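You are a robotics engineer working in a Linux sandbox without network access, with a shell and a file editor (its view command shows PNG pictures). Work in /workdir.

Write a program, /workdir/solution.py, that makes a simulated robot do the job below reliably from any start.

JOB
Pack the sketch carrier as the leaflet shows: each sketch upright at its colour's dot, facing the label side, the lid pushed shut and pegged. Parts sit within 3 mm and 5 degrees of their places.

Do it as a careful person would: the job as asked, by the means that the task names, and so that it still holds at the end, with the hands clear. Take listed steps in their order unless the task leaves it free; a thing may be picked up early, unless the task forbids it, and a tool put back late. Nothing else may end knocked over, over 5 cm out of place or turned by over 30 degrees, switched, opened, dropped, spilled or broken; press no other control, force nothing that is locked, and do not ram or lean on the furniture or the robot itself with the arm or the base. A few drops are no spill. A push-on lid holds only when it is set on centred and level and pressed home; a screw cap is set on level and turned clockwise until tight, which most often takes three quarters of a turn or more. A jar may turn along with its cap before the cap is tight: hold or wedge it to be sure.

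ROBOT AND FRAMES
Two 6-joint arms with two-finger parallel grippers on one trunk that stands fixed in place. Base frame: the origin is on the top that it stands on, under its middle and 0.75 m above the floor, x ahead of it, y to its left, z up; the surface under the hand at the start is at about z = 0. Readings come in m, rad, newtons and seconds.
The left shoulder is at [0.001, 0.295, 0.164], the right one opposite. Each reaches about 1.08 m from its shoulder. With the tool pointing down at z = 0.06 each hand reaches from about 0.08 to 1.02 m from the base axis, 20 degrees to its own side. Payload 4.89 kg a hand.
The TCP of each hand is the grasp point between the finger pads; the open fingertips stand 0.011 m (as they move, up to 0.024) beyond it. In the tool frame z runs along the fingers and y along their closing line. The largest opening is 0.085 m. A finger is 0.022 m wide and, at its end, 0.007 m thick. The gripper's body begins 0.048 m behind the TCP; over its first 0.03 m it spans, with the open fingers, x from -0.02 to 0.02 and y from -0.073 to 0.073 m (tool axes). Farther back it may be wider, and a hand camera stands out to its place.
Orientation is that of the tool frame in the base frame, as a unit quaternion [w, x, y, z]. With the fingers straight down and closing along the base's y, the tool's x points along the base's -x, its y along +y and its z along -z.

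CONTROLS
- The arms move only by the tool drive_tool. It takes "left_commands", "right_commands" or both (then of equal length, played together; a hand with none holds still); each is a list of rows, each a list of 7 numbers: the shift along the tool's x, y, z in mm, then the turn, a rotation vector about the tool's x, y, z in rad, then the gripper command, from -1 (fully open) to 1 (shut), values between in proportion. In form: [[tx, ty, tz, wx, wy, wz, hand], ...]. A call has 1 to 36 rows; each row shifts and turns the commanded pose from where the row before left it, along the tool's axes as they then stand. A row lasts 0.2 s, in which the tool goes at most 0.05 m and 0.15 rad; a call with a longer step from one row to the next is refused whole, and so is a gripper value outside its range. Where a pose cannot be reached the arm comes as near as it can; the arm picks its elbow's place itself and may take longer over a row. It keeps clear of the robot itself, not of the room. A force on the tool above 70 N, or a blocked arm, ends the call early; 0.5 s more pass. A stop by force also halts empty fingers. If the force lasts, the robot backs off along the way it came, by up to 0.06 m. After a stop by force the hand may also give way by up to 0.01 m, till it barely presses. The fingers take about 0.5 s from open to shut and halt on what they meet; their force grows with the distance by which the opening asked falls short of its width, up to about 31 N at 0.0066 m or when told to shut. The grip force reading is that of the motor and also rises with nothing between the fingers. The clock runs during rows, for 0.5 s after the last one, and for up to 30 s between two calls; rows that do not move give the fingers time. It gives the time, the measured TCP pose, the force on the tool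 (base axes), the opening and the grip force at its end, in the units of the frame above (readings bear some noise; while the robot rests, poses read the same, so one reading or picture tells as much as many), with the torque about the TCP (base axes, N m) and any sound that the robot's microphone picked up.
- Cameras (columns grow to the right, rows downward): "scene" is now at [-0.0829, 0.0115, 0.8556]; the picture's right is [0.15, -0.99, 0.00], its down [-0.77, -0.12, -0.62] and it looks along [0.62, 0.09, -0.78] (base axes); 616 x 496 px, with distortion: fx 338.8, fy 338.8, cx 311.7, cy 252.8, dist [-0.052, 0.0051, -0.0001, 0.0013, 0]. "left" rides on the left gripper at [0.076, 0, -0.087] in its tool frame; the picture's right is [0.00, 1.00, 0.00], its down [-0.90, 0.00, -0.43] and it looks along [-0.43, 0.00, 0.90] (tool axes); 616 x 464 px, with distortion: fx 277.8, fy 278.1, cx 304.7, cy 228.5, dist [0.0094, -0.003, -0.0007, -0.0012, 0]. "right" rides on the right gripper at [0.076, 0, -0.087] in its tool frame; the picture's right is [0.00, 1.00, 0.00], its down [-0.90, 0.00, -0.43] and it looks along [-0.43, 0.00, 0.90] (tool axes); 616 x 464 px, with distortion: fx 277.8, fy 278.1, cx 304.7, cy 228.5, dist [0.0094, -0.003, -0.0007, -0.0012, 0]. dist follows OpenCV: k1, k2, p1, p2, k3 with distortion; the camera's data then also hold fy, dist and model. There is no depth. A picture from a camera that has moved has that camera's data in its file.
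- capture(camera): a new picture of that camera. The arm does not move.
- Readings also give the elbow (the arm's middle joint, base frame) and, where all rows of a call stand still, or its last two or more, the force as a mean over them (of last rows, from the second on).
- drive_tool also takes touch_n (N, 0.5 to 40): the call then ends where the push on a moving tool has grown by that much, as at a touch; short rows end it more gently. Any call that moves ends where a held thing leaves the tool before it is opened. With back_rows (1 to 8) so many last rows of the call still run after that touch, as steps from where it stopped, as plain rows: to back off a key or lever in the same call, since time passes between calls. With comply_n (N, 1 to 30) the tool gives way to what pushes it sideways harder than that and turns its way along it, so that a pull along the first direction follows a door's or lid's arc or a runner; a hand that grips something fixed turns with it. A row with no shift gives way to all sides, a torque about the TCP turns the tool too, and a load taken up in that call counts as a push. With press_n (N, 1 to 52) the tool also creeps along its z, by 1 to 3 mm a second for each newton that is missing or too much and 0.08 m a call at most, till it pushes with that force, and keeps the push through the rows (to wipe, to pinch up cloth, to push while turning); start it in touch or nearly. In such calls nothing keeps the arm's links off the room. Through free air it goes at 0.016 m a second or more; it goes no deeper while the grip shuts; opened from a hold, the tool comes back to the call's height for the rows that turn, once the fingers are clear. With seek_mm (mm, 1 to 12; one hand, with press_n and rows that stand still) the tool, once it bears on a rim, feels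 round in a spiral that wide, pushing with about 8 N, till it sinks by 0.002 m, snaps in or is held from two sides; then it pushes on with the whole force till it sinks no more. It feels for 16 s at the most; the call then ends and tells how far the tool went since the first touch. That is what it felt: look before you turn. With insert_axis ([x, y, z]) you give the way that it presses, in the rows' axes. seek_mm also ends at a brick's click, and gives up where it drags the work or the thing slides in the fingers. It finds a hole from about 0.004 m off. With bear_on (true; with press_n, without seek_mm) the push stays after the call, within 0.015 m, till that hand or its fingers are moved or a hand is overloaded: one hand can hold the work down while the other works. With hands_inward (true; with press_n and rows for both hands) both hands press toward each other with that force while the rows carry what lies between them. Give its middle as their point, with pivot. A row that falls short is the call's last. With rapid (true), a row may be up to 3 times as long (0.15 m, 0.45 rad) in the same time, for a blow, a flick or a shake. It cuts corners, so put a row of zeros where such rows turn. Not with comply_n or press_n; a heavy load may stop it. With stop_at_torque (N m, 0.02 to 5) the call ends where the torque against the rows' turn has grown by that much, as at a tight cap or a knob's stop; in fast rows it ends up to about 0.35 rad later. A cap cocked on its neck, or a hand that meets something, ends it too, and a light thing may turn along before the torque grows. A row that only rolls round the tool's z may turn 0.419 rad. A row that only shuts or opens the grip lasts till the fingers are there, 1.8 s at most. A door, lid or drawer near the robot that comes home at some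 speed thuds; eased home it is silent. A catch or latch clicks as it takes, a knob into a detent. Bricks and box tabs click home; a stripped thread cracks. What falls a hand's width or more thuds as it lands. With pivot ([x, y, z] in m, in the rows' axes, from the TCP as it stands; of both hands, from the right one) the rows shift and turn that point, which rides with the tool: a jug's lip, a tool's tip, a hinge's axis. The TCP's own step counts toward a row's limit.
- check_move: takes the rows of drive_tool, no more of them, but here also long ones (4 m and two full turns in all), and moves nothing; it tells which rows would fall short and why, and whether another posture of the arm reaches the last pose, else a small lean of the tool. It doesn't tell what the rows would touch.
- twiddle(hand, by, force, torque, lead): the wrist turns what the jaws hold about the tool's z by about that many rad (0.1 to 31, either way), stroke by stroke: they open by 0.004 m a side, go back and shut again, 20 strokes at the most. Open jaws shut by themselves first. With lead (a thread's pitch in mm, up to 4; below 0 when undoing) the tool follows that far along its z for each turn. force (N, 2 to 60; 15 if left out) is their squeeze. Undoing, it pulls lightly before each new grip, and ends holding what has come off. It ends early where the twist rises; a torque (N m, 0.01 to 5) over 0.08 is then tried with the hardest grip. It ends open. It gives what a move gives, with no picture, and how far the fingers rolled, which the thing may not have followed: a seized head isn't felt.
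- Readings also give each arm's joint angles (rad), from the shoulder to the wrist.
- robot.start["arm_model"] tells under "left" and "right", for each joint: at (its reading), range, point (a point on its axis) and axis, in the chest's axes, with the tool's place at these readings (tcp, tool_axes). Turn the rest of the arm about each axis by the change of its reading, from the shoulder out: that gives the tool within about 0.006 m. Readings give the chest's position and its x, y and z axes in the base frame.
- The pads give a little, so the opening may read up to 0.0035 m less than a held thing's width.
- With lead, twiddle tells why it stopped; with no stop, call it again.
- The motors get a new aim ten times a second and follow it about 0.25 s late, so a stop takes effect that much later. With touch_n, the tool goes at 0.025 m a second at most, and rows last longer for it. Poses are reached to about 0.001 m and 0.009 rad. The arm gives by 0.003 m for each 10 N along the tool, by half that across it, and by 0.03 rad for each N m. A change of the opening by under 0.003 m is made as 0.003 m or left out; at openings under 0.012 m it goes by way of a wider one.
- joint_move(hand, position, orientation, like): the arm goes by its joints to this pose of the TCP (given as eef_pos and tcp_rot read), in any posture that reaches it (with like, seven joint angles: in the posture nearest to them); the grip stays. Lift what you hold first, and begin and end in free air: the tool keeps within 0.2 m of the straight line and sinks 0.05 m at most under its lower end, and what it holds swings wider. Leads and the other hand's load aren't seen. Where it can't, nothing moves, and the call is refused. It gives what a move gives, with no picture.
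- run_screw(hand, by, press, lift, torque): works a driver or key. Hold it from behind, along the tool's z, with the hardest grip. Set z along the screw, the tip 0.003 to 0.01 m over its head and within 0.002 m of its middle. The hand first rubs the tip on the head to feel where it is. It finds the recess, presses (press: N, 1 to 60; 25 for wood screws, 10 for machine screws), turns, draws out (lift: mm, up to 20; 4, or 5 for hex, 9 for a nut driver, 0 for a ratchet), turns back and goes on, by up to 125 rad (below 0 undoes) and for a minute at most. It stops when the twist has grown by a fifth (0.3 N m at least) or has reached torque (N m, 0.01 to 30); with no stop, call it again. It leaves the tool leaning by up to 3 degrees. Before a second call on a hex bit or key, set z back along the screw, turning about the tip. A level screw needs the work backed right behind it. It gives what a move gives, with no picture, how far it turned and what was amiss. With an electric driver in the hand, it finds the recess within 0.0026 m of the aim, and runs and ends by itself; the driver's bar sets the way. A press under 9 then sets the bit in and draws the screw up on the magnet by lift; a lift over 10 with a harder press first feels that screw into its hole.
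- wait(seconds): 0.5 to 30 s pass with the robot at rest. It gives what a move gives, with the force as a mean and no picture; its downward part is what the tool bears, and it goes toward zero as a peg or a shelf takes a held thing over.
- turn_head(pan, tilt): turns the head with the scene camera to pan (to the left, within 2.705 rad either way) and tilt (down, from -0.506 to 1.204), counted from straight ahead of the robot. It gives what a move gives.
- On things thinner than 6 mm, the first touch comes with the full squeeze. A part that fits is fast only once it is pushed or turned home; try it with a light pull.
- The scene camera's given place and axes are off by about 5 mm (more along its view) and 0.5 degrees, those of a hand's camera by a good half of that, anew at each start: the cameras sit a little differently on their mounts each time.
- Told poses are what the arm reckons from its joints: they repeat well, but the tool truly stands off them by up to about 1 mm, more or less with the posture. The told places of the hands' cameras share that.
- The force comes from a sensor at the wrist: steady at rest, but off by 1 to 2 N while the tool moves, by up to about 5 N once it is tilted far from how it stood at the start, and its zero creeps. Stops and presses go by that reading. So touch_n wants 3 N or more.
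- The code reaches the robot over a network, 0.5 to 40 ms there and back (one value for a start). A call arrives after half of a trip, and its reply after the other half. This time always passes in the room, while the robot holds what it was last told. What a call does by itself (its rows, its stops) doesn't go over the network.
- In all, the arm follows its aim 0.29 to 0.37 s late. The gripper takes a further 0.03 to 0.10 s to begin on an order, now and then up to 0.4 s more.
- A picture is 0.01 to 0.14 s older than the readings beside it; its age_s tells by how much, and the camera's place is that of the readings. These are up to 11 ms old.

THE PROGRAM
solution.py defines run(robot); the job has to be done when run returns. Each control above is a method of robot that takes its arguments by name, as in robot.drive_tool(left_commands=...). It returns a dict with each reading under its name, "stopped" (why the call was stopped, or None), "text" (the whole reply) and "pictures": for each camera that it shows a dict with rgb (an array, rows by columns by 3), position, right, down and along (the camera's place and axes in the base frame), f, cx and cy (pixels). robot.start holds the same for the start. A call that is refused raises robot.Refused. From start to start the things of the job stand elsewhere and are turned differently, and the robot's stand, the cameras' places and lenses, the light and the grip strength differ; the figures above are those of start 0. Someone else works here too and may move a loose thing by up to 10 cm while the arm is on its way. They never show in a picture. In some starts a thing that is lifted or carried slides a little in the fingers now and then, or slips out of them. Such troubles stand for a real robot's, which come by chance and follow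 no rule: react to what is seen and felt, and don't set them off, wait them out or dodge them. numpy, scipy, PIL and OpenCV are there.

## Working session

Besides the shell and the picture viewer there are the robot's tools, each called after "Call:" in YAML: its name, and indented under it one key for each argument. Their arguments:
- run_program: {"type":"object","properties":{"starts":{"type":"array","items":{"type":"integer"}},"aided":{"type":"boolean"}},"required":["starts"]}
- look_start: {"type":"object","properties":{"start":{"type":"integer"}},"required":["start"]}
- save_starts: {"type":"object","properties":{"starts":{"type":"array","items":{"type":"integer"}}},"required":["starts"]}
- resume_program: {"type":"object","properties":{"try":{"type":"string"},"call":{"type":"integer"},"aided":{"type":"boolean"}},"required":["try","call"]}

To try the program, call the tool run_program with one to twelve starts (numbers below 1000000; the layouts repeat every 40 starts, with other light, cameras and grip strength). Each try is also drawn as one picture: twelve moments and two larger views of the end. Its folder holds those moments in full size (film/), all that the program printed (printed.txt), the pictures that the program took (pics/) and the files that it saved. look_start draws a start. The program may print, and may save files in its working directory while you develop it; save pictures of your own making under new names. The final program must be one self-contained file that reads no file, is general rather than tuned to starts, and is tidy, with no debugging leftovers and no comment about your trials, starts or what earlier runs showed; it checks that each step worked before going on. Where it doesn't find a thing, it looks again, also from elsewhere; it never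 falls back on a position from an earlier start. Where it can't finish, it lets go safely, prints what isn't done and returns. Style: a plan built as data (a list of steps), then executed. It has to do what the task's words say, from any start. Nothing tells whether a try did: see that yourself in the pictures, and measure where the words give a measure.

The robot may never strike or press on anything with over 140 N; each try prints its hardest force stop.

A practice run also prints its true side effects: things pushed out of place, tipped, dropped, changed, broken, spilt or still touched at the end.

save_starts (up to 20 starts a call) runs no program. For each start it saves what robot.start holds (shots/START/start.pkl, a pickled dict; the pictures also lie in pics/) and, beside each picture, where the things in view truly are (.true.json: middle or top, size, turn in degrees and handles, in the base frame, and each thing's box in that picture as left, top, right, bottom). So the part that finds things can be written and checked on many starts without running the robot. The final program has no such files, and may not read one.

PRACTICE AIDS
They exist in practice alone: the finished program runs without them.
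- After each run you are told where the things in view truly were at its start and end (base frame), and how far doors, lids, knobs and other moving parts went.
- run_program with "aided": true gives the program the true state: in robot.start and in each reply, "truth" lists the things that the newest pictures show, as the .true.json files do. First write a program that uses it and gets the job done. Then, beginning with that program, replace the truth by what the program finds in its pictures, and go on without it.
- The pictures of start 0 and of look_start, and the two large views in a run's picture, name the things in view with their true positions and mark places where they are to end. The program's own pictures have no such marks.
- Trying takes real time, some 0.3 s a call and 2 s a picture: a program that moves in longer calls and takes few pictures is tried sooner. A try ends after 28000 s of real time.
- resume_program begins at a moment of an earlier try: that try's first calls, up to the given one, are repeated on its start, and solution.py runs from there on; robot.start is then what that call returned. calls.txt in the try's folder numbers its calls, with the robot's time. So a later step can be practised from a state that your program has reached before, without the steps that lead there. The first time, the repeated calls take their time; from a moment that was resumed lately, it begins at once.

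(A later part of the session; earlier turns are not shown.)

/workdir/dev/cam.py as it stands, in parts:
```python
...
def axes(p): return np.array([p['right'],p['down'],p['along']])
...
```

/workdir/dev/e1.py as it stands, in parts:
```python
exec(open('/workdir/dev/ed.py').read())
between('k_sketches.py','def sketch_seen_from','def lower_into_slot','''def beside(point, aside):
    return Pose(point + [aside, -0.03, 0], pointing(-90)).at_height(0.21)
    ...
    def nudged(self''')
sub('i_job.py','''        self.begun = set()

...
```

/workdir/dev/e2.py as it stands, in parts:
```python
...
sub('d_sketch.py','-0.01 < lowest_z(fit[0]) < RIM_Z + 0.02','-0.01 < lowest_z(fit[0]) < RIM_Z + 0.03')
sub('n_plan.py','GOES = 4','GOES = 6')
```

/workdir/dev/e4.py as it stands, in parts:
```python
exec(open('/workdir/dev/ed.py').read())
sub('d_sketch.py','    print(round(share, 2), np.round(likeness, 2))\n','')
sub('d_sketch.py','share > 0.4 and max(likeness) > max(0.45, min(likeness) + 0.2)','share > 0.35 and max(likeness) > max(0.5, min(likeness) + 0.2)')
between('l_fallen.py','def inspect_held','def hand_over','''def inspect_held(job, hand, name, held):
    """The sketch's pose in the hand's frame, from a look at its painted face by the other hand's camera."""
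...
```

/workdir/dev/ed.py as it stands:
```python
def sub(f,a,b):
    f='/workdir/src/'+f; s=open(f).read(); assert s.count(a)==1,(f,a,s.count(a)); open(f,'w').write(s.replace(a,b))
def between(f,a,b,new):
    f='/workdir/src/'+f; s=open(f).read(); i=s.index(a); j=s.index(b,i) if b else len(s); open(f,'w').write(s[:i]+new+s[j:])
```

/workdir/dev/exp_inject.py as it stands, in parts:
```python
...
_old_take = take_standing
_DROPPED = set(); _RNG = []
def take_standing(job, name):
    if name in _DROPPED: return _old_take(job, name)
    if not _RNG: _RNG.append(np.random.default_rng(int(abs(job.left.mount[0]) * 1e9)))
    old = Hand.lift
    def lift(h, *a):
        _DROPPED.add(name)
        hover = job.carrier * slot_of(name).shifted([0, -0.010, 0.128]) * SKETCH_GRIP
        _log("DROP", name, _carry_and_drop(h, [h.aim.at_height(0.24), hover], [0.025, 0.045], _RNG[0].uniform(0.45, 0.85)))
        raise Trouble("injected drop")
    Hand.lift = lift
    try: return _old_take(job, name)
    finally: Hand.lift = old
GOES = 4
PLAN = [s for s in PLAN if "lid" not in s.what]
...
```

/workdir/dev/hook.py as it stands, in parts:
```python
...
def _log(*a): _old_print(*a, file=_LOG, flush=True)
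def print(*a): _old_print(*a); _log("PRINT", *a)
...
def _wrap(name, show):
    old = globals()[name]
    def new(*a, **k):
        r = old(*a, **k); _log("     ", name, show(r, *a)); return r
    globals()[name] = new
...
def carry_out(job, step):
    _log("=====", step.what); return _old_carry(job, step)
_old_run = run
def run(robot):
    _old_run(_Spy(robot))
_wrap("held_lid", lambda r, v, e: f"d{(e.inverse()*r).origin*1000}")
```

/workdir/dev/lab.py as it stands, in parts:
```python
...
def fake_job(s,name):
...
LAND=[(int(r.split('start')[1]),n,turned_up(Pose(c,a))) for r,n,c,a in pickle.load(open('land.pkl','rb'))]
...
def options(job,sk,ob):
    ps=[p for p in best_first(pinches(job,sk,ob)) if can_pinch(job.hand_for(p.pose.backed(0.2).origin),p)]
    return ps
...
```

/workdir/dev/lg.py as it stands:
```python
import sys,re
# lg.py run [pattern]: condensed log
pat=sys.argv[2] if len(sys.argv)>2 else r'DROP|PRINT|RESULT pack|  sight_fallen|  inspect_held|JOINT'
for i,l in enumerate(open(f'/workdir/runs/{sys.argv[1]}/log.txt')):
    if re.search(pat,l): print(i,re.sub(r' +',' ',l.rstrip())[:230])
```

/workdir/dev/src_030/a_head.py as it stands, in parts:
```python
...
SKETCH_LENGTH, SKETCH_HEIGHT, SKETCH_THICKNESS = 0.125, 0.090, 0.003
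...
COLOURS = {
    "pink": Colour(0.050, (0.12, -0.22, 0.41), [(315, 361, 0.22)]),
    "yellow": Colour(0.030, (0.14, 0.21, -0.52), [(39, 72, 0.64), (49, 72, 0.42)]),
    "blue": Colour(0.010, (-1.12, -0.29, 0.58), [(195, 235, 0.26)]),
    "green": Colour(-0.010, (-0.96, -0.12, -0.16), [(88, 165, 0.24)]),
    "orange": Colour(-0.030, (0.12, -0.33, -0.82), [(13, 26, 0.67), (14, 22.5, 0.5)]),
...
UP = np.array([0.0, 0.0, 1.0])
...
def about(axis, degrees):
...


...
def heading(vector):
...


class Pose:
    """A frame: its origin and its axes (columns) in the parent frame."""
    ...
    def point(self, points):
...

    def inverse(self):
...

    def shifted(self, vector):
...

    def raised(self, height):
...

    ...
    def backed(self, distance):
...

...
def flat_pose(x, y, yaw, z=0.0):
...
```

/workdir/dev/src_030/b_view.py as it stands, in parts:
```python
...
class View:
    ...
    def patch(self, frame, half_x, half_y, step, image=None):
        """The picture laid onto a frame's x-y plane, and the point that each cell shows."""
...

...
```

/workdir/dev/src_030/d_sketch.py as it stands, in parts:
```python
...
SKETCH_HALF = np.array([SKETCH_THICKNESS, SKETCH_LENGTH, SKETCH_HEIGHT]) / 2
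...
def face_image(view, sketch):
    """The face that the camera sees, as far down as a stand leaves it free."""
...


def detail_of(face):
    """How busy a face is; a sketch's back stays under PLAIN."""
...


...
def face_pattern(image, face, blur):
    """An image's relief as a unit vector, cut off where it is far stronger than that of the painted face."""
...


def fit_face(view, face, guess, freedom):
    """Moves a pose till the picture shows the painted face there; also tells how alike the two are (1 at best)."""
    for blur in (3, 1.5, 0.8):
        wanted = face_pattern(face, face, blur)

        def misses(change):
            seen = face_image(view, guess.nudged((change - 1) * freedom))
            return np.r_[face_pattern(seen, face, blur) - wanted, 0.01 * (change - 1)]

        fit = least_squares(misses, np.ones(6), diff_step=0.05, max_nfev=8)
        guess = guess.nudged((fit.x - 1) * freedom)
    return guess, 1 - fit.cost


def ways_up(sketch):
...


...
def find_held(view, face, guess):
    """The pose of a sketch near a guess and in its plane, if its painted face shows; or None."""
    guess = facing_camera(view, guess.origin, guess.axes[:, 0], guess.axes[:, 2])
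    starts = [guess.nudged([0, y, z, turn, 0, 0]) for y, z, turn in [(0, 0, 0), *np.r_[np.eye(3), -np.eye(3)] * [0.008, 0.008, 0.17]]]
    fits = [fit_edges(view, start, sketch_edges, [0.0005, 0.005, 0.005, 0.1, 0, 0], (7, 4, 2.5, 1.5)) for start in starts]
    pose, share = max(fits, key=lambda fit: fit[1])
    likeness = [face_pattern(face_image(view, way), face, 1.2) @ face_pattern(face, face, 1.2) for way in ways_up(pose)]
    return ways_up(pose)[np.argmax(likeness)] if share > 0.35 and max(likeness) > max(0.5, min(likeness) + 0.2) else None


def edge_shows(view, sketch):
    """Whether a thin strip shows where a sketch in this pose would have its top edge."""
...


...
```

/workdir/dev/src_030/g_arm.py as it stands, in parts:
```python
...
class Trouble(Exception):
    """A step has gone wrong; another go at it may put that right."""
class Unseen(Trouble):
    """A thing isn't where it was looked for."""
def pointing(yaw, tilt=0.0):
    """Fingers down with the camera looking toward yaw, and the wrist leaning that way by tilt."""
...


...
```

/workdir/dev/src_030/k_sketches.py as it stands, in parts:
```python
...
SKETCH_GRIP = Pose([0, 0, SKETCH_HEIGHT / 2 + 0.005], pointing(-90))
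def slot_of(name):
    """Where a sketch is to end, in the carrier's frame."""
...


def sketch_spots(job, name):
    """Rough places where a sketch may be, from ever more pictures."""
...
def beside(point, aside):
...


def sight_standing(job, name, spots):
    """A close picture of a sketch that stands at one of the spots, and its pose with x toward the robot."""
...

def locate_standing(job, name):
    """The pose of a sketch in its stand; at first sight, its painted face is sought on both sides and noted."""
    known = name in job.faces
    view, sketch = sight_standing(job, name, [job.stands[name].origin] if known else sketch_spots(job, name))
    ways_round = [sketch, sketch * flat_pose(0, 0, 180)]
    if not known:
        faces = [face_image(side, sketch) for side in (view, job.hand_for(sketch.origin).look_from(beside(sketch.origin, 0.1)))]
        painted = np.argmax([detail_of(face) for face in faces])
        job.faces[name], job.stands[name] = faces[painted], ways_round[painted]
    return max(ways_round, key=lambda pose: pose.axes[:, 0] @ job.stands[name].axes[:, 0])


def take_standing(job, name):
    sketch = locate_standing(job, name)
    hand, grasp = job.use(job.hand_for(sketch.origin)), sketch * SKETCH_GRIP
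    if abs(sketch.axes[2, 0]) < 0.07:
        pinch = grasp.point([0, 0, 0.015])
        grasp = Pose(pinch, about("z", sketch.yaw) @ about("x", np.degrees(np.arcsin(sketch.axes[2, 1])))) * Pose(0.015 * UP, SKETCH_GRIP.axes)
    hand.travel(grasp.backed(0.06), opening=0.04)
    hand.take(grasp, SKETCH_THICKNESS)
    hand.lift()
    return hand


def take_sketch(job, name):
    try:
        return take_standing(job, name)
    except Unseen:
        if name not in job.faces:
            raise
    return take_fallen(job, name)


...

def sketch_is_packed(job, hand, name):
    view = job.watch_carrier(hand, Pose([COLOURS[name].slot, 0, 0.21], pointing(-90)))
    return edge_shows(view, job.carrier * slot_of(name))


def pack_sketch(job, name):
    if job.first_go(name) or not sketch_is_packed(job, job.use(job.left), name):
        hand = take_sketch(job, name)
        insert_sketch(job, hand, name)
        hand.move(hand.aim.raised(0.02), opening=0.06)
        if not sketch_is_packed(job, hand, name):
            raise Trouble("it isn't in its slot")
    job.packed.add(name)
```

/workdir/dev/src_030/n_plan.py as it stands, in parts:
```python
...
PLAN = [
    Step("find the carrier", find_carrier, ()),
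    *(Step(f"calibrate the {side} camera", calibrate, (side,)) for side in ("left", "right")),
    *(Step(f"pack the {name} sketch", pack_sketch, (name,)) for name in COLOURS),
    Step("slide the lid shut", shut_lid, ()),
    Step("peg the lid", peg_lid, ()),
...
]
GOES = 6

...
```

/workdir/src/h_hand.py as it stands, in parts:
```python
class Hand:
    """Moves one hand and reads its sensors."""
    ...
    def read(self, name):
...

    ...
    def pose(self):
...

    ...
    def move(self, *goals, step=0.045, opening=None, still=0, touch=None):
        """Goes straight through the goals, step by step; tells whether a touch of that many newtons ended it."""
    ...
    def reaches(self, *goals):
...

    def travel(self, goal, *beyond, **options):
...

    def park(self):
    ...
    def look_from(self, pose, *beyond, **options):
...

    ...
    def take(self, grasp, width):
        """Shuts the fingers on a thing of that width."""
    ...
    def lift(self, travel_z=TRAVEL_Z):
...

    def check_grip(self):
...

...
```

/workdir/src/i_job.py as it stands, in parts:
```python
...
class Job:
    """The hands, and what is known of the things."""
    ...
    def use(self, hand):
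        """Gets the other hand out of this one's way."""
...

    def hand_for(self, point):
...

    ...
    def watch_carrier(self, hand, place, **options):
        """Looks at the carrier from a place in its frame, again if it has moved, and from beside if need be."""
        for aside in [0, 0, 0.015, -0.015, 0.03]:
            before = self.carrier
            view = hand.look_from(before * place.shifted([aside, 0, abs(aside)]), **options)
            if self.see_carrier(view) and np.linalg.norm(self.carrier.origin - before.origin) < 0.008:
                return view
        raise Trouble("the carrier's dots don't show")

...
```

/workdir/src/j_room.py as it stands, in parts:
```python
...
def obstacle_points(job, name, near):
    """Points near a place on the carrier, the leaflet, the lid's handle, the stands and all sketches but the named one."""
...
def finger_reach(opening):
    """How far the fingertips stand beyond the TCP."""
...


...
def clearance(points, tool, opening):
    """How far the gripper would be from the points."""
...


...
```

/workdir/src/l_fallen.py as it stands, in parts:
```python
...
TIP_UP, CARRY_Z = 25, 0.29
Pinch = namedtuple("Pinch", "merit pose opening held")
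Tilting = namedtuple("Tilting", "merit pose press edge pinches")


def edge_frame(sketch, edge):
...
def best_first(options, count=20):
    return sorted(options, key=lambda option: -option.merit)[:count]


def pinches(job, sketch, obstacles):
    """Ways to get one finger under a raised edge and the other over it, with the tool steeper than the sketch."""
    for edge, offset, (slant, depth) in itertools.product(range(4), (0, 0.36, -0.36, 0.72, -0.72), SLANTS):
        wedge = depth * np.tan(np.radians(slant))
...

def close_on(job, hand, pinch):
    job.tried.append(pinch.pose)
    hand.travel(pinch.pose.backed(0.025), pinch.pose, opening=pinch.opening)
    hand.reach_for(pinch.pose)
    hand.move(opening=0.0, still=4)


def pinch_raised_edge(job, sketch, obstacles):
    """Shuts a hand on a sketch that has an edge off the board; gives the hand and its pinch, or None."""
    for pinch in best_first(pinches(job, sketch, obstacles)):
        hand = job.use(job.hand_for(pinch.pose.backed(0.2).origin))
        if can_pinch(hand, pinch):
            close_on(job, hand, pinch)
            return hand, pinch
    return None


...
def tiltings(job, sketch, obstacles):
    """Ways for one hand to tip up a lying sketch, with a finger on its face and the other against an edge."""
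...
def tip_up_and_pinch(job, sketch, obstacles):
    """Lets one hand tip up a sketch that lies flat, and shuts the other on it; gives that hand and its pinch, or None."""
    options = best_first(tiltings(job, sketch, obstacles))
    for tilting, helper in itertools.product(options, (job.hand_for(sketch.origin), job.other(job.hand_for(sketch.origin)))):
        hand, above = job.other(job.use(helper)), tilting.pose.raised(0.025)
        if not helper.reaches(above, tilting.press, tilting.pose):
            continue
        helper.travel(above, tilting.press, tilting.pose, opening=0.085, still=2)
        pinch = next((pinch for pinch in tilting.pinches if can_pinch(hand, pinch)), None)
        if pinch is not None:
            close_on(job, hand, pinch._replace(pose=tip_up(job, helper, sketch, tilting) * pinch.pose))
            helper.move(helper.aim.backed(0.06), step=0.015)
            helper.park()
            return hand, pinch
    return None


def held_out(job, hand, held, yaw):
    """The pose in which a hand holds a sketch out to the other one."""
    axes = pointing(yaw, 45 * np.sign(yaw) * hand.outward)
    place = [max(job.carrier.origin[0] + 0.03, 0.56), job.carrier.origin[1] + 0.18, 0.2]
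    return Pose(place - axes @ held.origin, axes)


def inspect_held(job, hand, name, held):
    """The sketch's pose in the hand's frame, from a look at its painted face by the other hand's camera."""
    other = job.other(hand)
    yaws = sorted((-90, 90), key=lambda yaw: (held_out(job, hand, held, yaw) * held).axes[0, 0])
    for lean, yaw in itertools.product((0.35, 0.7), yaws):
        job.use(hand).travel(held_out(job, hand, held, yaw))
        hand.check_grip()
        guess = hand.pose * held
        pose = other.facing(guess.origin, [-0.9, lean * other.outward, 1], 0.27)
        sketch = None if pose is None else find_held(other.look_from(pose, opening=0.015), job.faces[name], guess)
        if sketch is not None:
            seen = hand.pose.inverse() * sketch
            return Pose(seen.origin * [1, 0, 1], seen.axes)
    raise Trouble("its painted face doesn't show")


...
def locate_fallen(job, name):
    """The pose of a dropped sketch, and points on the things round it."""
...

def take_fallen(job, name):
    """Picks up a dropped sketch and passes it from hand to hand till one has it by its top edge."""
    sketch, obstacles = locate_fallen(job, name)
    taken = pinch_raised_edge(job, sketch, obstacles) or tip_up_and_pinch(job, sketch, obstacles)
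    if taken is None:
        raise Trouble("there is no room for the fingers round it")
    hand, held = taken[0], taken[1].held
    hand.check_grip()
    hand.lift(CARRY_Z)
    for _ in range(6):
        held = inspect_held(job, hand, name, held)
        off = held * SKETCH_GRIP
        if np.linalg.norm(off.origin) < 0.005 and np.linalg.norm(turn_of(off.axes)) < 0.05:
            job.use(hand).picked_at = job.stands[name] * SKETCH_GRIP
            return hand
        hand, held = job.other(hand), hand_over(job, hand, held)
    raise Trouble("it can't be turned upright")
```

```bash
cd /workdir; cp -r src dev/src_034; python3 - <<'E'
exec(open('dev/ed.py').read())
between('k_sketches.py','def locate_standing','def take_sketch','''def locate_standing(job, name):
    """The pose of a sketch that stands upright; its painted face is sought on both sides, and noted at first sight."""
    known = name in job.faces
    view, sketch = sight_standing(job, name, [job.stands[name].origin] if known else sketch_spots(job, name))
    faces = [face_image(side, sketch) for side in (view, job.hand_for(sketch.origin).look_from(beside(sketch.origin, 0.1)))]
    painted = np.argmax([detail_of(face) for face in faces])
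    sketch = sketch * flat_pose(0, 0, 180 * painted)
    if not known:
        job.faces[name], job.stands[name] = faces[painted], sketch
    if abs(sketch.axes[2, 0]) > 0.1 or face_likeness(faces[painted], job.faces[name]) < 0.5:
        raise Unseen("it doesn't stand upright")
    return sketch


def take_standing(job, name):
    sketch = locate_standing(job, name)
    plumb = about("z", sketch.yaw) @ about("x", np.degrees(np.arcsin(sketch.axes[2, 1])))
    grasp = Pose((sketch * SKETCH_GRIP).point(0.015 * UP), plumb @ SKETCH_GRIP.axes).backed(0.015)
    hand = job.use(job.hand_for(sketch.origin))
    hand.travel(grasp.backed(0.06), opening=0.04)
    hand.take(grasp, SKETCH_THICKNESS)
    hand.lift()
    return hand


''')
between('k_sketches.py','def sketch_is_packed','def pack_sketch','''def sketch_is_packed(job, hand, name):
    try:
        view = job.watch_carrier(hand, Pose([COLOURS[name].slot, 0, Hand.TRAVEL_Z], pointing(-90)))
    except Unseen:
        return False
    return edge_shows(view, job.carrier * slot_of(name))


''')
sub('i_job.py','''raise Trouble("the carrier's dots don't show")''','''raise Unseen("the carrier's dots don't show")''')
sub('d_sketch.py','''def fit_face(view''','''def face_likeness(image, face):
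    return face_pattern(image, face, 1.2) @ face_pattern(face, face, 1.2)


def fit_face(view''')
sub('d_sketch.py','''[face_pattern(face_image(view, way), face, 1.2) @ face_pattern(face, face, 1.2) for way in ways_up(pose)]''','''[face_likeness(face_image(view, way), face) for way in ways_up(pose)]''')

sub('l_fallen.py','''Tilting = namedtuple("Tilting", "merit pose press edge pinches")
''','''Tilting = namedtuple("Tilting", "merit pose press edge pinches")
Drag = namedtuple("Drag", "merit press end")
''')
sub('l_fallen.py','''    return sorted(options, key=lambda option: -option.merit)[:count]
''','''    return sorted(options, key=lambda option: -option.merit)[:count]


def untried(options):
    return [option for option in best_first(options) if option.merit > -0.025]
''')
sub('l_fallen.py','for pinch in best_first(pinches(job, sketch, obstacles)):','for pinch in untried(pinches(job, sketch, obstacles)):')
sub('l_fallen.py','''    options = best_first(tiltings(job, sketch, obstacles))
''','''    options = untried(tiltings(job, sketch, obstacles)) if sketch.axes[2, 0] > 0.99 else []
''')
sub('l_fallen.py','''def held_out(job''','''def dragged(sketch, shift, obstacles):
    """The pose of a lying sketch after a drag, in which its low side stays down and the other rides on things; None if they bar it."""
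    moved = sketch.shifted(shift)
    foot = flat_pose(0, 0, heading(-sketch.axes[:, 0])).shifted(moved.point(-SKETCH_HALF * np.sign(sketch.axes[2])))
    props = foot.inverse().point(obstacles[np.all(np.abs(moved.inverse().point(obstacles)[:, 1:]) < SKETCH_HALF[1:] + 0.002, 1)])
    if not len(props):
        return moved if sketch.axes[2, 0] > 0.99 else None
    slopes = np.degrees(np.arctan2(props[:, 2], props[:, 0]))
    rise = slopes.max() - np.degrees(np.arccos(sketch.axes[2, 0]))
    if abs(rise) > 12 or props[slopes.argmax(), 0] < 1.2 * foot.inverse().point(moved.origin)[0]:
        return None
    return foot * Pose(np.zeros(3), about("y", -rise)) * foot.inverse() * moved


def drags(job, sketch, obstacles):
    """Ways to drag a sketch with shut fingers: to where it can be pinched, or else to where there is more room."""
    uphill = about("z", heading(-sketch.axes[:, 0]))
    for up, aside in itertools.product((0, 0.014, 0.028, -0.04), (0, 0.022, -0.022, 0.044, -0.044)):
        end = dragged(sketch, uphill @ [up, aside, 0], obstacles) if up or aside else None
        if end is not None:
            room = np.linalg.norm(obstacles - end.origin, axis=1).min(initial=0.2)
            merit = max((pinch.merit for pinch in pinches(job, end, obstacles)), default=room - 1)
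            spot = [SKETCH_HALF[0], *(-0.015 * uphill[:, 0] @ sketch.axes[:, 1:])]
            for yaw in (-90, 0, 90, 180):
                poses = [Pose(pose.point(spot), pointing(yaw)).backed(finger_reach(0)) for pose in (sketch, end)]
                if all(clearance(obstacles, pose, 0) > 0.003 for pose in poses):
                    yield Drag(merit - 0.02 * abs(aside), *poses)


def drag_free(job, sketch, obstacles):
    hand = job.use(job.hand_for(sketch.origin))
    drag = next((drag for drag in best_first(drags(job, sketch, obstacles)) if hand.reaches(drag.press, drag.end)), None)
    if drag is None:
        raise Trouble("there is no room for the fingers round it")
    hand.travel(drag.press.raised(0.015), drag.press, drag.end, opening=0.001)
    if hand.move(drag.press.raised(-0.01), step=0.002, touch=4):
        hand.move(hand.aim.shifted(drag.end.origin - drag.press.origin).raised(-0.001), step=0.003, touch=15)
    hand.move(hand.aim.raised(0.03), step=0.01)


def held_out(job''')
between('l_fallen.py','def take_fallen','    hand.check_grip()\n    hand.lift(CARRY_Z)','''def pinch_fallen(job, name):
    """Gives a hand that is shut on the dropped sketch, and the sketch's pose in its frame."""
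    for _ in range(3):
        sketch, obstacles = locate_fallen(job, name)
        taken = pinch_raised_edge(job, sketch, obstacles) or tip_up_and_pinch(job, sketch, obstacles)
        if taken is not None:
            return taken
        drag_free(job, sketch, obstacles)
    raise Trouble("there is no room for the fingers round it")


def take_fallen(job, name):
    """Picks up a dropped sketch and passes it from hand to hand till one has it by its top edge."""
    hand, held = pinch_fallen(job, name)
''')
sub('l_fallen.py','''            close_on(job, hand, pinch)
            return hand, pinch
''','''            close_on(job, hand, pinch)
            return hand, pinch.held
''')
sub('l_fallen.py','''            helper.park()
            return hand, pinch
''','''            helper.park()
            return hand, pinch.held
''')
sub('l_fallen.py','off the board; gives the hand and its pinch, or None.','off the board; gives the hand and how it holds it, or None.')
sub('l_fallen.py','gives that hand and its pinch, or None.','gives that hand and how it holds it, or None.')
E
cd dev; cat > t_drag.py <<'E'
from lab import *
for s,n,sk in LAND:
    job=fake_job(s,n); ob=obstacle_points(job,n,sk.origin); t0=time.time()
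    ps=options(job,sk,ob)
    if ps and ps[0].merit>0.003: continue
    ds=best_first(drags(job,sk,ob)); h=job.hand_for(sk.origin); ds=[d for d in ds if h.reaches(d.press,d.end)]
    print(s,n,np.round((sk.origin-job.carrier.origin)*1000),'n',np.round(sk.axes[:,0]*100),'pinch',ps and f'{ps[0].merit*1000:.1f}','drag',len(ds),ds and f'{ds[0].merit*1000:.1f} {(ds[0].end.origin-ds[0].press.origin)*1000} yaw {ds[0].press.yaw:.0f}',f'{time.time()-t0:.1f}s')
E
python3 t_drag.py
```

```text
6 purple [-11. 150.  15.] n [  2.   1. 100.] pinch [] drag 20 -885.2 [-13.45  41.89   0.  ] yaw 90 0.6s
13 green [ 57. 167.  27.] n [-24.  -2.  97.] pinch -1.5 drag 15 1.5 [10.19 44.82  2.04] yaw 90 3.1s
23 purple [ 20. 327.  28.] n [-22.   0.  97.] pinch 1.9 drag 0 [] 0.5s
12 pink [ -10. -227.   21.] n [-21.   0.  98.] pinch [] drag 16 2.4 [26.39 -0.05  4.06] yaw 180 3.1s
12 orange [  67. -158.   25.] n [29.  5. 95.] pinch 2.6 drag 6 2.6 [  3.8  -21.67   1.01] yaw 180 1.0s
26 orange [-48. -16. 119.] n [23. 11. 97.] pinch [] drag 0 [] 0.4s
21 orange [ 100. -226.   21.] n [-17.  -2.  99.] pinch [] drag 15 1.2 [12.83  1.48  3.52] yaw 90 2.1s
0 green [-14. 311.  25.] n [  5.  -5. 100.] pinch [] drag 15 5.0 [-9.09  9.78  4.12] yaw 90 1.7s
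0 purple [-49.   4. 116.] n [19.  1. 98.] pinch 1.0 drag 0 [] 1.0s
5 purple [ 90. 293.  24.] n [17. -3. 98.] pinch 2.6 drag 9 2.9 [-13.24   2.2    2.01] yaw 90 2.5s
12 blue [-152. -223.    9.] n [-16.   0.  99.] pinch [] drag 0 [] 0.0s
5 blue [  -6. -181.   22.] n [-23.   0.  97.] pinch -3.0 drag 20 1.5 [ 12.95 -44.08   1.98] yaw 90 2.3s
5 green [ -7. 352.  22.] n [-28.  -2.  96.] pinch -4.5 drag 18 2.4 [13.16  1.04  1.86] yaw 90 1.9s
5 yellow [ 15. 223.  14.] n [ -7.  -0. 100.] pinch [] drag 15 -890.3 [-38.88 -23.93   0.  ] yaw 90 1.2s
26 green [-55. 211.  12.] n [ -0.   0. 100.] pinch [] drag 20 -884.6 [ 33.2  -12.89   0.  ] yaw 90 0.8s
20 purple [ 13. 181.  26.] n [-4. 11. 99.] pinch -3.6 drag 20 -0.5 [-34.98  29.33   0.  ] yaw 90 3.4s
2 blue [   5. -190.   24.] n [-27.   0.  96.] pinch [] drag 20 1.5 [ -0.27 -44.     0.49] yaw 90 3.8s
13 pink [ -10. -219.   21.] n [-20.   0.  98.] pinch [] drag 20 1.9 [ 26.31 -22.09   4.12] yaw 180 3.6s
2 yellow [ 32. 160.  15.] n [ -7.   0. 100.] pinch [] drag 20 -898.0 [-40.  22.   0.] yaw 90 0.7s
2 purple [-11. 146.  15.] n [  7.   0. 100.] pinch [] drag 20 -886.8 [-14.  44.   0.] yaw 90 0.9s
6 pink [ -20. -170.   22.] n [22.  1. 97.] pinch [] drag 0 [] 0.1s
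6 yellow [ 30. 164.  12.] n [ -0.   0. 100.] pinch [] drag 20 -891.4 [-34.33  20.53   0.  ] yaw 90 0.9s
6 green [-15. 278.  23.] n [-21.  -0.  98.] pinch -0.6 drag 15 -1.2 [13.68  0.24  0.93] yaw 90 3.7s
23 pink [  -2. -173.   23.] n [-24.   0.  97.] pinch -1.7 drag 4 -0.9 [13.2  22.    2.03] yaw 180 2.0s
23 green [-40. 187.  12.] n [ -0.   0. 100.] pinch [] drag 20 -885.0 [15.79 15.32  0.  ] yaw 90 1.0s
23 orange [  86. -200.   23.] n [24.  0. 97.] pinch 2.4 drag 15 2.9 [ 0.24 44.    0.66] yaw 180 4.0s
27 yellow [ 33. 140.  15.] n [ -7.   0. 100.] pinch [] drag 12 -6.4 [13.37 21.77  4.13] yaw 90 0.4s
1 purple [ 13. 178.  16.] n [ -7.  -1. 100.] pinch [] drag 15 -889.4 [-42.38  16.96   0.  ] yaw 90 1.2s
3 green [-39. 155.  12.] n [ -0.   0. 100.] pinch [] drag 20 -888.4 [20.57 38.89  0.  ] yaw 90 0.8s
3 yellow [-10. 312.  21.] n [-19.   0.  98.] pinch [] drag 0 [] 0.1s
23 green [-20. 232.  12.] n [ -0.   0. 100.] pinch [] drag 20 -888.0 [  1.63 -26.03   0.  ] yaw 90 0.9s
2 green [-17. 240.  12.] n [ -0.   0. 100.] pinch [] drag 15 -884.5 [ -6.61 -45.7    0.  ] yaw 90 1.3s
6 yellow [ 41. 144.  14.] n [ -5.   0. 100.] pinch [] drag 18 -893.8 [-40.  44.   0.] yaw 90 0.6s
2 yellow [ 25. 185.  15.] n [ -5.  -0. 100.] pinch [] drag 20 -891.7 [-39.99  -0.7    0.  ] yaw 90 0.8s
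12 purple [107. 349.  23.] n [24.  0. 97.] pinch [] drag 15 4.6 [-28.19  43.51   1.48] yaw 90 1.9s
23 yellow [-49. 330.  28.] n [-34.   1.  94.] pinch 2.4 drag 0 [] 0.4s
23 blue [   7. -148.   23.] n [-26.   2.  97.] pinch -4.4 drag 10 -3.2 [12.81 -1.12  2.65] yaw 180 2.0s
2 pink [ 106. -165.   22.] n [-24.   0.  97.] pinch -12.6 drag 0 [] 0.3s
```

```bash
cd /workdir; python3 - <<'E'
exec(open('dev/ed.py').read())
between('l_fallen.py','def dragged','def drags','''def dragged(sketch, shift, obstacles):
    """The pose of a lying sketch after a drag, in which its low side stays down and the other rides on things; None if they bar it."""
    moved, slope = sketch.shifted(shift), np.degrees(np.arccos(sketch.axes[2, 0]))
    foot = flat_pose(0, 0, heading(-sketch.axes[:, 0])).shifted(moved.point(-SKETCH_HALF * np.sign(sketch.axes[2])))
    props = foot.inverse().point(obstacles[np.all(np.abs(moved.inverse().point(obstacles)[:, 1:]) < SKETCH_HALF[1:] + 0.002, 1)])
    slopes = np.degrees(np.arctan2(props[:, 2], props[:, 0]))
    if len(props) and (slopes.max() > 1.9 * slope or props[slopes.argmax(), 0] < 1.2 * foot.inverse().point(moved.origin)[0]):
        return None
    return foot * Pose(np.zeros(3), about("y", slope - slopes.max(initial=0))) * foot.inverse() * moved


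''')
E
cd dev; cat > t_drag.py <<'E'
from lab import *
for s,n,sk in LAND:
    job=fake_job(s,n); ob=obstacle_points(job,n,sk.origin); t0=time.time()
    p0=options(job,sk,ob)
    if p0 and p0[0].merit>0.003: continue
    job.packed=set(COLOURS)-{n}; ob=obstacle_points(job,n,sk.origin); ps=options(job,sk,ob)
    ts=best_first(tiltings(job,sk,ob)) if sk.axes[2,0]>0.99 else []
    ds=best_first(drags(job,sk,ob)); h=job.hand_for(sk.origin); ds=[d for d in ds if h.reaches(d.press,d.end)]
    print(s,n,np.round((sk.origin-job.carrier.origin)*1000),'n',np.round(sk.axes[:,0]*100),'pinch',p0 and f'{p0[0].merit*1000:.1f}','>',ps and f'{ps[0].merit*1000:.1f}','tilt',len(ts),ts and f'{ts[0].merit*1000:.1f} open {ts[0].pinches[0].opening*1000:.0f}','drag',ds and f'{ds[0].merit*1000:.1f} {np.round((ds[0].end.origin-ds[0].press.origin)*1000)}')
E
python3 t_drag.py
```

```text
6 purple [-11. 150.  15.] n [  2.   1. 100.] pinch [] > [] tilt 1 7.2 open 20 drag -885.4 [-14.  42.  -1.]
13 green [ 57. 167.  27.] n [-24.  -2.  97.] pinch -1.5 > -1.5 tilt 0 [] drag 1.5 [10. 45.  2.]
23 purple [ 20. 327.  28.] n [-22.   0.  97.] pinch 1.9 > 1.9 tilt 0 [] drag []
12 pink [ -10. -227.   21.] n [-21.   0.  98.] pinch [] > [] tilt 0 [] drag 2.4 [26. -0.  4.]
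12 orange [  67. -158.   25.] n [29.  5. 95.] pinch 2.6 > 2.6 tilt 0 [] drag 2.6 [  4. -22.   1.]
26 orange [-48. -16. 119.] n [23. 11. 97.] pinch [] > [] tilt 0 [] drag []
21 orange [ 100. -226.   21.] n [-17.  -2.  99.] pinch [] > [] tilt 0 [] drag 1.2 [13.  1.  4.]
0 green [-14. 311.  25.] n [  5.  -5. 100.] pinch [] > [] tilt 3 9.6 open 22 drag 3.4 [-16. -15.   3.]
0 purple [-49.   4. 116.] n [19.  1. 98.] pinch 1.0 > 1.0 tilt 0 [] drag []
5 purple [ 90. 293.  24.] n [17. -3. 98.] pinch 2.6 > 2.6 tilt 0 [] drag 2.9 [-13.   2.   2.]
12 blue [-152. -223.    9.] n [-16.   0.  99.] pinch [] > [] tilt 0 [] drag []
5 blue [  -6. -181.   22.] n [-23.   0.  97.] pinch -3.0 > -0.8 tilt 0 [] drag 1.5 [ 13. -44.   2.]
5 green [ -7. 352.  22.] n [-28.  -2.  96.] pinch -4.5 > -4.5 tilt 0 [] drag 2.4 [13.  1.  2.]
5 yellow [ 15. 223.  14.] n [ -7.  -0. 100.] pinch [] > [] tilt 6 10.4 open 22 drag -884.5 [-39. -24.  -2.]
26 green [-55. 211.  12.] n [ -0.   0. 100.] pinch [] > [] tilt 4 12.8 open 18 drag -884.6 [ 33. -13.  -0.]
20 purple [ 13. 181.  26.] n [-4. 11. 99.] pinch -3.6 > -3.6 tilt 8 11.2 open 20 drag -0.8 [26. 54.  3.]
2 blue [   5. -190.   24.] n [-27.   0.  96.] pinch [] > -0.9 tilt 0 [] drag 1.5 [ -0. -44.   0.]
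13 pink [ -10. -219.   21.] n [-20.   0.  98.] pinch [] > -3.9 tilt 0 [] drag 1.9 [ 26. -22.   4.]
2 yellow [ 32. 160.  15.] n [ -7.   0. 100.] pinch [] > [] tilt 4 5.2 open 20 drag -898.2 [-40.  22.  -2.]
2 purple [-11. 146.  15.] n [  7.   0. 100.] pinch [] > [] tilt 1 6.1 open 20 drag -886.9 [-14.  44.  -2.]
6 pink [ -20. -170.   22.] n [22.  1. 97.] pinch [] > [] tilt 0 [] drag -1.7 [-11. -45.   2.]
6 yellow [ 30. 164.  12.] n [ -0.   0. 100.] pinch [] > [] tilt 4 5.5 open 23 drag -886.9 [-23.  39.   0.]
6 green [-15. 278.  23.] n [-21.  -0.  98.] pinch -0.6 > 0.2 tilt 0 [] drag -0.4 [14.  0.  1.]
23 pink [  -2. -173.   23.] n [-24.   0.  97.] pinch -1.7 > -1.0 tilt 0 [] drag -0.2 [13. 22.  2.]
23 green [-40. 187.  12.] n [ -0.   0. 100.] pinch [] > [] tilt 2 8.6 open 22 drag -885.0 [16. 15.  0.]
23 orange [  86. -200.   23.] n [24.  0. 97.] pinch 2.4 > 2.4 tilt 0 [] drag 2.9 [ 0. 44.  1.]
27 yellow [ 33. 140.  15.] n [ -7.   0. 100.] pinch [] > [] tilt 1 5.0 open 20 drag -900.6 [-39.  45.  -2.]
1 purple [ 13. 178.  16.] n [ -7.  -1. 100.] pinch [] > [] tilt 4 10.4 open 22 drag -889.6 [-42.  17.  -2.]
3 green [-39. 155.  12.] n [ -0.   0. 100.] pinch [] > [] tilt 1 9.4 open 20 drag -888.4 [21. 39.  0.]
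3 yellow [-10. 312.  21.] n [-19.   0.  98.] pinch [] > -1.5 tilt 0 [] drag 1.5 [26. 44.  4.]
23 green [-20. 232.  12.] n [ -0.   0. 100.] pinch [] > [] tilt 6 11.0 open 22 drag -888.0 [  2. -26.   0.]
2 green [-17. 240.  12.] n [ -0.   0. 100.] pinch [] > [] tilt 6 9.9 open 22 drag -884.5 [ -7. -46.  -0.]
6 yellow [ 41. 144.  14.] n [ -5.   0. 100.] pinch [] > [] tilt 2 3.9 open 20 drag -888.9 [-40.  44.  -2.]
2 yellow [ 25. 185.  15.] n [ -5.  -0. 100.] pinch [] > [] tilt 4 10.0 open 22 drag -891.2 [-40.  21.  -2.]
12 purple [107. 349.  23.] n [24.  0. 97.] pinch [] > [] tilt 0 [] drag 4.6 [-28.  44.   1.]
23 yellow [-49. 330.  28.] n [-34.   1.  94.] pinch 2.4 > 3.8 tilt 0 [] drag []
23 blue [   7. -148.   23.] n [-26.   2.  97.] pinch -4.4 > -0.7 tilt 0 [] drag 0.5 [13. -1.  3.]
2 pink [ 106. -165.   22.] n [-24.   0.  97.] pinch -12.6 > -11.1 tilt 0 [] drag -10.5 [13. -0.  2.]
```

```bash
cd /workdir; python3 - <<'E'
exec(open('dev/ed.py').read())
sub('n_plan.py','GOES = 6','GOES, ROUNDS = 3, 3')
between('n_plan.py','def run(robot):',None,'''def run(robot):
    """Steps of one kind may come in any order, so one that doesn't work is taken up again after the others."""
    job, undone = Job(robot), list(PLAN)
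    while undone:
        stage = [step for step in undone if step.action is undone[0].action]
        for step in stage * ROUNDS:
            if step in undone and carry_out(job, step):
                undone.remove(step)
        if any(step in undone for step in stage):
            print("Not done: " + "; ".join(step.what for step in undone))
            return
    print("The carrier is packed, shut and pegged.")
''')
s=open('dev/exp_inject.py').read()
s=s.replace('GOES = 4','GOES, ROUNDS = 3, 2').replace('uniform(0.45, 0.85)','uniform(0.56, 0.86)').replace('* 1e9)))','* 1e9) + SEED))').replace('_DROPPED = set();','SEED = 0; _DROPPED = set();')
s+='''_wrap("best_first", lambda r, *a: "") if False else None
'''
s=s.replace('''_wrap("best_first", lambda r, *a: "") if False else None\n''','')
open('dev/exp_inject.py','w').write(s)
s=open('dev/hook.py').read()
s+='''_oe = edge_shows
def edge_shows(view, sketch):
    image = view.patch(sketch * Pose([0, 0.015, SKETCH_HALF[2]]), 0.006, 0.035, 0.0005)[0]
    contrast = np.minimum(*(np.linalg.norm(image[:, 8:17] - image[:, 8 + aside:17 + aside], axis=2) for aside in (-8, 8)))
    _log("      edge contrast %.0f" % np.percentile(contrast.max(1), 20)); return _oe(view, sketch)
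_oc2 = close_on
def close_on(job, hand, pinch):
    _log("      PINCH", hand.side, f"merit {pinch.merit*1000:.1f} open {pinch.opening*1000:.1f} back {-pinch.pose.axes[:,2]*100}"); return _oc2(job, hand, pinch)
'''
open('dev/hook.py','w').write(s)
s=open('dev/lg.py').read().replace('|JOINT','|JOINT|PINCH|drag_free.*TOUCH'); open('dev/lg.py','w').write(s)
E
python3 dev/build.py hook exp_inject
```

```text
2040 lines
```

Call:
run_program:
  starts: [2,6,13,5]
  aided: true

```text
start 2: the program ran to its end; ended at 1269 s after 932 calls; force stops 0; side effects: none; picture: runs/035_start2/film.png
truly, at the start (base frame, m): pink sea sketch middle [0.511, -0.22, 0.056], turned 90.0 degrees; yellow sea sketch middle [0.401, 0.355, 0.056], turned 90.0 degrees; blue sea sketch middle [0.401, -0.22, 0.056], turned 90.0 degrees; green sea sketch middle [0.511, 0.355, 0.056], turned 90.0 degrees; orange sea sketch middle [0.621, -0.22, 0.056], turned 90.0 degrees; purple sea sketch middle [0.621, 0.355, 0.056], turned 90.0 degrees; sliding lid middle [0.588, 0.186, 0.023], turned 90.0 degrees; locking peg middle [0.589, -0.125, 0.027], turned 112.0 degrees; sketch carrier middle [0.465, 0.006, 0.065], turned 90.0 degrees; sketch carrier work board middle [0.5, 0.05, 0.015], turned 90.0 degrees; sketch carrier leaflet middle [0.189, 0.066, 0.133], turned 84.0 degrees
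truly, at the end (base frame, m): pink sea sketch middle [0.521, 0.0, 0.062], turned 91.0 degrees; yellow sea sketch middle [0.501, -0.001, 0.062], turned 91.0 degrees; blue sea sketch middle [0.481, -0.001, 0.062], turned 91.0 degrees; green sea sketch middle [0.462, -0.002, 0.062], turned 91.0 degrees; orange sea sketch middle [0.441, -0.003, 0.062], turned 91.0 degrees; purple sea sketch middle [0.421, -0.002, 0.062], turned 91.0 degrees; sliding lid middle [0.589, 0.186, 0.023], turned 91.0 degrees; locking peg middle [0.589, -0.125, 0.027], turned 112.0 degrees; sketch carrier leaflet middle [0.204, 0.07, 0.133], turned 80.0 degrees
pack the pink sketch: injected drop
pack the yellow sketch: injected drop
pack the blue sketch: injected drop
pack the green sketch: injected drop
pack the orange sketch: injected drop
pack the purple sketch: injected drop
pack the purple sketch: there is no room for the fingers round it
The carrier is packed, shut and pegged.

start 6: the program ran to its end; ended at 1725 s after 1245 calls; force stops 0; side effects: none; picture: runs/035_start6/film.png
truly, at the start (base frame, m): pink sea sketch middle [0.561, -0.22, 0.056], turned 90.0 degrees; yellow sea sketch middle [0.451, 0.355, 0.056], turned 90.0 degrees; blue sea sketch middle [0.451, -0.22, 0.056], turned 90.0 degrees; green sea sketch middle [0.561, 0.355, 0.056], turned 90.0 degrees; orange sea sketch middle [0.671, -0.22, 0.056], turned 90.0 degrees; purple sea sketch middle [0.671, 0.355, 0.056], turned 90.0 degrees; sliding lid middle [0.673, 0.2, 0.023], turned 2.0 degrees; locking peg middle [0.618, -0.034, 0.027], turned -103.0 degrees; sketch carrier middle [0.515, 0.006, 0.065], turned 90.0 degrees; sketch carrier work board middle [0.55, 0.05,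 0.015], turned 90.0 degrees; sketch carrier leaflet middle [0.216, 0.048, 0.133], turned 85.0 degrees
truly, at the end (base frame, m): pink sea sketch middle [0.568, 0.0, 0.062], turned 91.0 degrees; yellow sea sketch middle [0.548, -0.001, 0.062], turned 91.0 degrees; blue sea sketch middle [0.529, -0.002, 0.062], turned 91.0 degrees; green sea sketch middle [0.497, 0.201, 0.012], turned -103.0 degrees; orange sea sketch middle [0.488, -0.002, 0.062], turned 91.0 degrees; purple sea sketch middle [0.538, 0.189, 0.015], turned 45.0 degrees; sliding lid middle [0.688, 0.2, 0.023], turned 3.0 degrees; locking peg middle [0.618, -0.034, 0.027], turned -103.0 degrees; sketch carrier leaflet middle [0.23, 0.059, 0.133], turned 82.0 degrees
pack the pink sketch: injected drop
pack the yellow sketch: injected drop
pack the yellow sketch: stopped in row 36 (right hand): the arm was blocked (upper arm on something outside); the commanded pose is now the measured one
pack the blue sketch: injected drop
pack the green sketch: injected drop
pack the green sketch: it slipped out of the left hand
pack the green sketch: the right hand cannot reach there
pack the orange sketch: injected drop
pack the purple sketch: injected drop
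pack the purple sketch: it slipped out of the right hand
pack the purple sketch: it doesn't tip up
pack the green sketch: it doesn't show
pack the green sketch: it doesn't show
pack the green sketch: it doesn't show
pack the purple sketch: there is no room for the fingers round it
pack the purple sketch: there is no room for the fingers round it
pack the purple sketch: it doesn't tip up
Not done: pack the green sketch; pack the purple sketch; take the hands away

start 13: the program ran to its end; ended at 1440 s after 1043 calls; force stops 0; side effects: none; picture: runs/035_start13/film.png
truly, at the start (base frame, m): pink sea sketch middle [0.611, -0.17, 0.056], turned 90.0 degrees; yellow sea sketch middle [0.501, 0.405, 0.056], turned 90.0 degrees; blue sea sketch middle [0.501, -0.17, 0.056], turned 90.0 degrees; green sea sketch middle [0.611, 0.405, 0.056], turned 90.0 degrees; orange sea sketch middle [0.721, -0.17, 0.056], turned 90.0 degrees; purple sea sketch middle [0.721, 0.405, 0.056], turned 90.0 degrees; sliding lid middle [0.692, 0.25, 0.023], turned 176.0 degrees; locking peg middle [0.694, -0.076, 0.027], turned -45.0 degrees; sketch carrier middle [0.565, 0.056, 0.065], turned 90.0 degrees; sketch carrier work board middle [0.6, 0.1, 0.015], turned 90.0 degrees; sketch carrier leaflet middle [0.307, -0.025, 0.133], turned 90.0 degrees
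truly, at the end (base frame, m): pink sea sketch middle [0.62, 0.051, 0.062], turned 91.0 degrees; yellow sea sketch middle [0.601, 0.05, 0.062], turned 91.0 degrees; blue sea sketch middle [0.474, -0.084, 0.012], turned -165.0 degrees; green sea sketch middle [0.561, 0.049, 0.062], turned 91.0 degrees; orange sea sketch middle [0.54, 0.049, 0.062], turned 91.0 degrees; purple sea sketch middle [0.521, 0.048, 0.062], turned 91.0 degrees; sliding lid middle [0.692, 0.25, 0.023], turned 177.0 degrees; sketch carrier leaflet middle [0.309, -0.024, 0.133], turned 90.0 degrees
pack the pink sketch: injected drop
pack the yellow sketch: injected drop
pack the yellow sketch: it doesn't tip up
pack the yellow sketch: it slipped out of the right hand
pack the blue sketch: injected drop
pack the blue sketch: there is no room for the fingers round it
pack the blue sketch: there is no room for the fingers round it
pack the green sketch: injected drop
pack the orange sketch: injected drop
pack the orange sketch: it slipped out of the right hand
pack the purple sketch: injected drop
pack the blue sketch: there is no room for the fingers round it
pack the blue sketch: there is no room for the fingers round it
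pack the blue sketch: there is no room for the fingers round it
Not done: pack the blue sketch; take the hands away

start 5: the program ran to its end; ended at 1707 s after 1186 calls; force stops 0; side effects: none; picture: runs/035_start5/film.png
truly, at the start (base frame, m): pink sea sketch middle [0.561, -0.22, 0.056], turned 90.0 degrees; yellow sea sketch middle [0.451, 0.355, 0.056], turned 90.0 degrees; blue sea sketch middle [0.451, -0.22, 0.056], turned 90.0 degrees; green sea sketch middle [0.561, 0.355, 0.056], turned 90.0 degrees; orange sea sketch middle [0.671, -0.22, 0.056], turned 90.0 degrees; purple sea sketch middle [0.671, 0.355, 0.056], turned 90.0 degrees; sliding lid middle [0.638, 0.186, 0.023], turned 90.0 degrees; locking peg middle [0.627, -0.118, 0.027], turned 137.0 degrees; sketch carrier middle [0.515, 0.006, 0.065], turned 90.0 degrees; sketch carrier work board middle [0.55, 0.05, 0.015], turned 90.0 degrees; sketch carrier leaflet middle [0.225, -0.001, 0.133], turned 96.0 degrees
truly, at the end (base frame, m): pink sea sketch middle [0.571, 0.009, 0.062], turned 84.0 degrees; yellow sea sketch middle [0.551, 0.012, 0.062], turned 85.0 degrees; blue sea sketch middle [0.531, 0.013, 0.062], turned 85.0 degrees; green sea sketch middle [0.511, 0.015, 0.062], turned 85.0 degrees; orange sea sketch middle [0.492, 0.017, 0.062], turned 85.0 degrees; purple sea sketch middle [0.472, 0.019, 0.062], turned 85.0 degrees; sliding lid middle [0.648, 0.186, 0.023], turned 90.0 degrees; locking peg middle [0.627, -0.118, 0.027], turned 137.0 degrees
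pack the pink sketch: injected drop
pack the yellow sketch: injected drop
pack the blue sketch: injected drop
pack the blue sketch: there is no room for the fingers round it
pack the green sketch: injected drop
pack the orange sketch: injected drop
pack the orange sketch: it doesn't show
pack the orange sketch: it doesn't show
pack the purple sketch: injected drop
pack the purple sketch: stopped in row 33 (right hand): the arm was blocked (upper arm on something outside); the commanded pose is now the measured one
The carrier is packed, shut and pegged.
```

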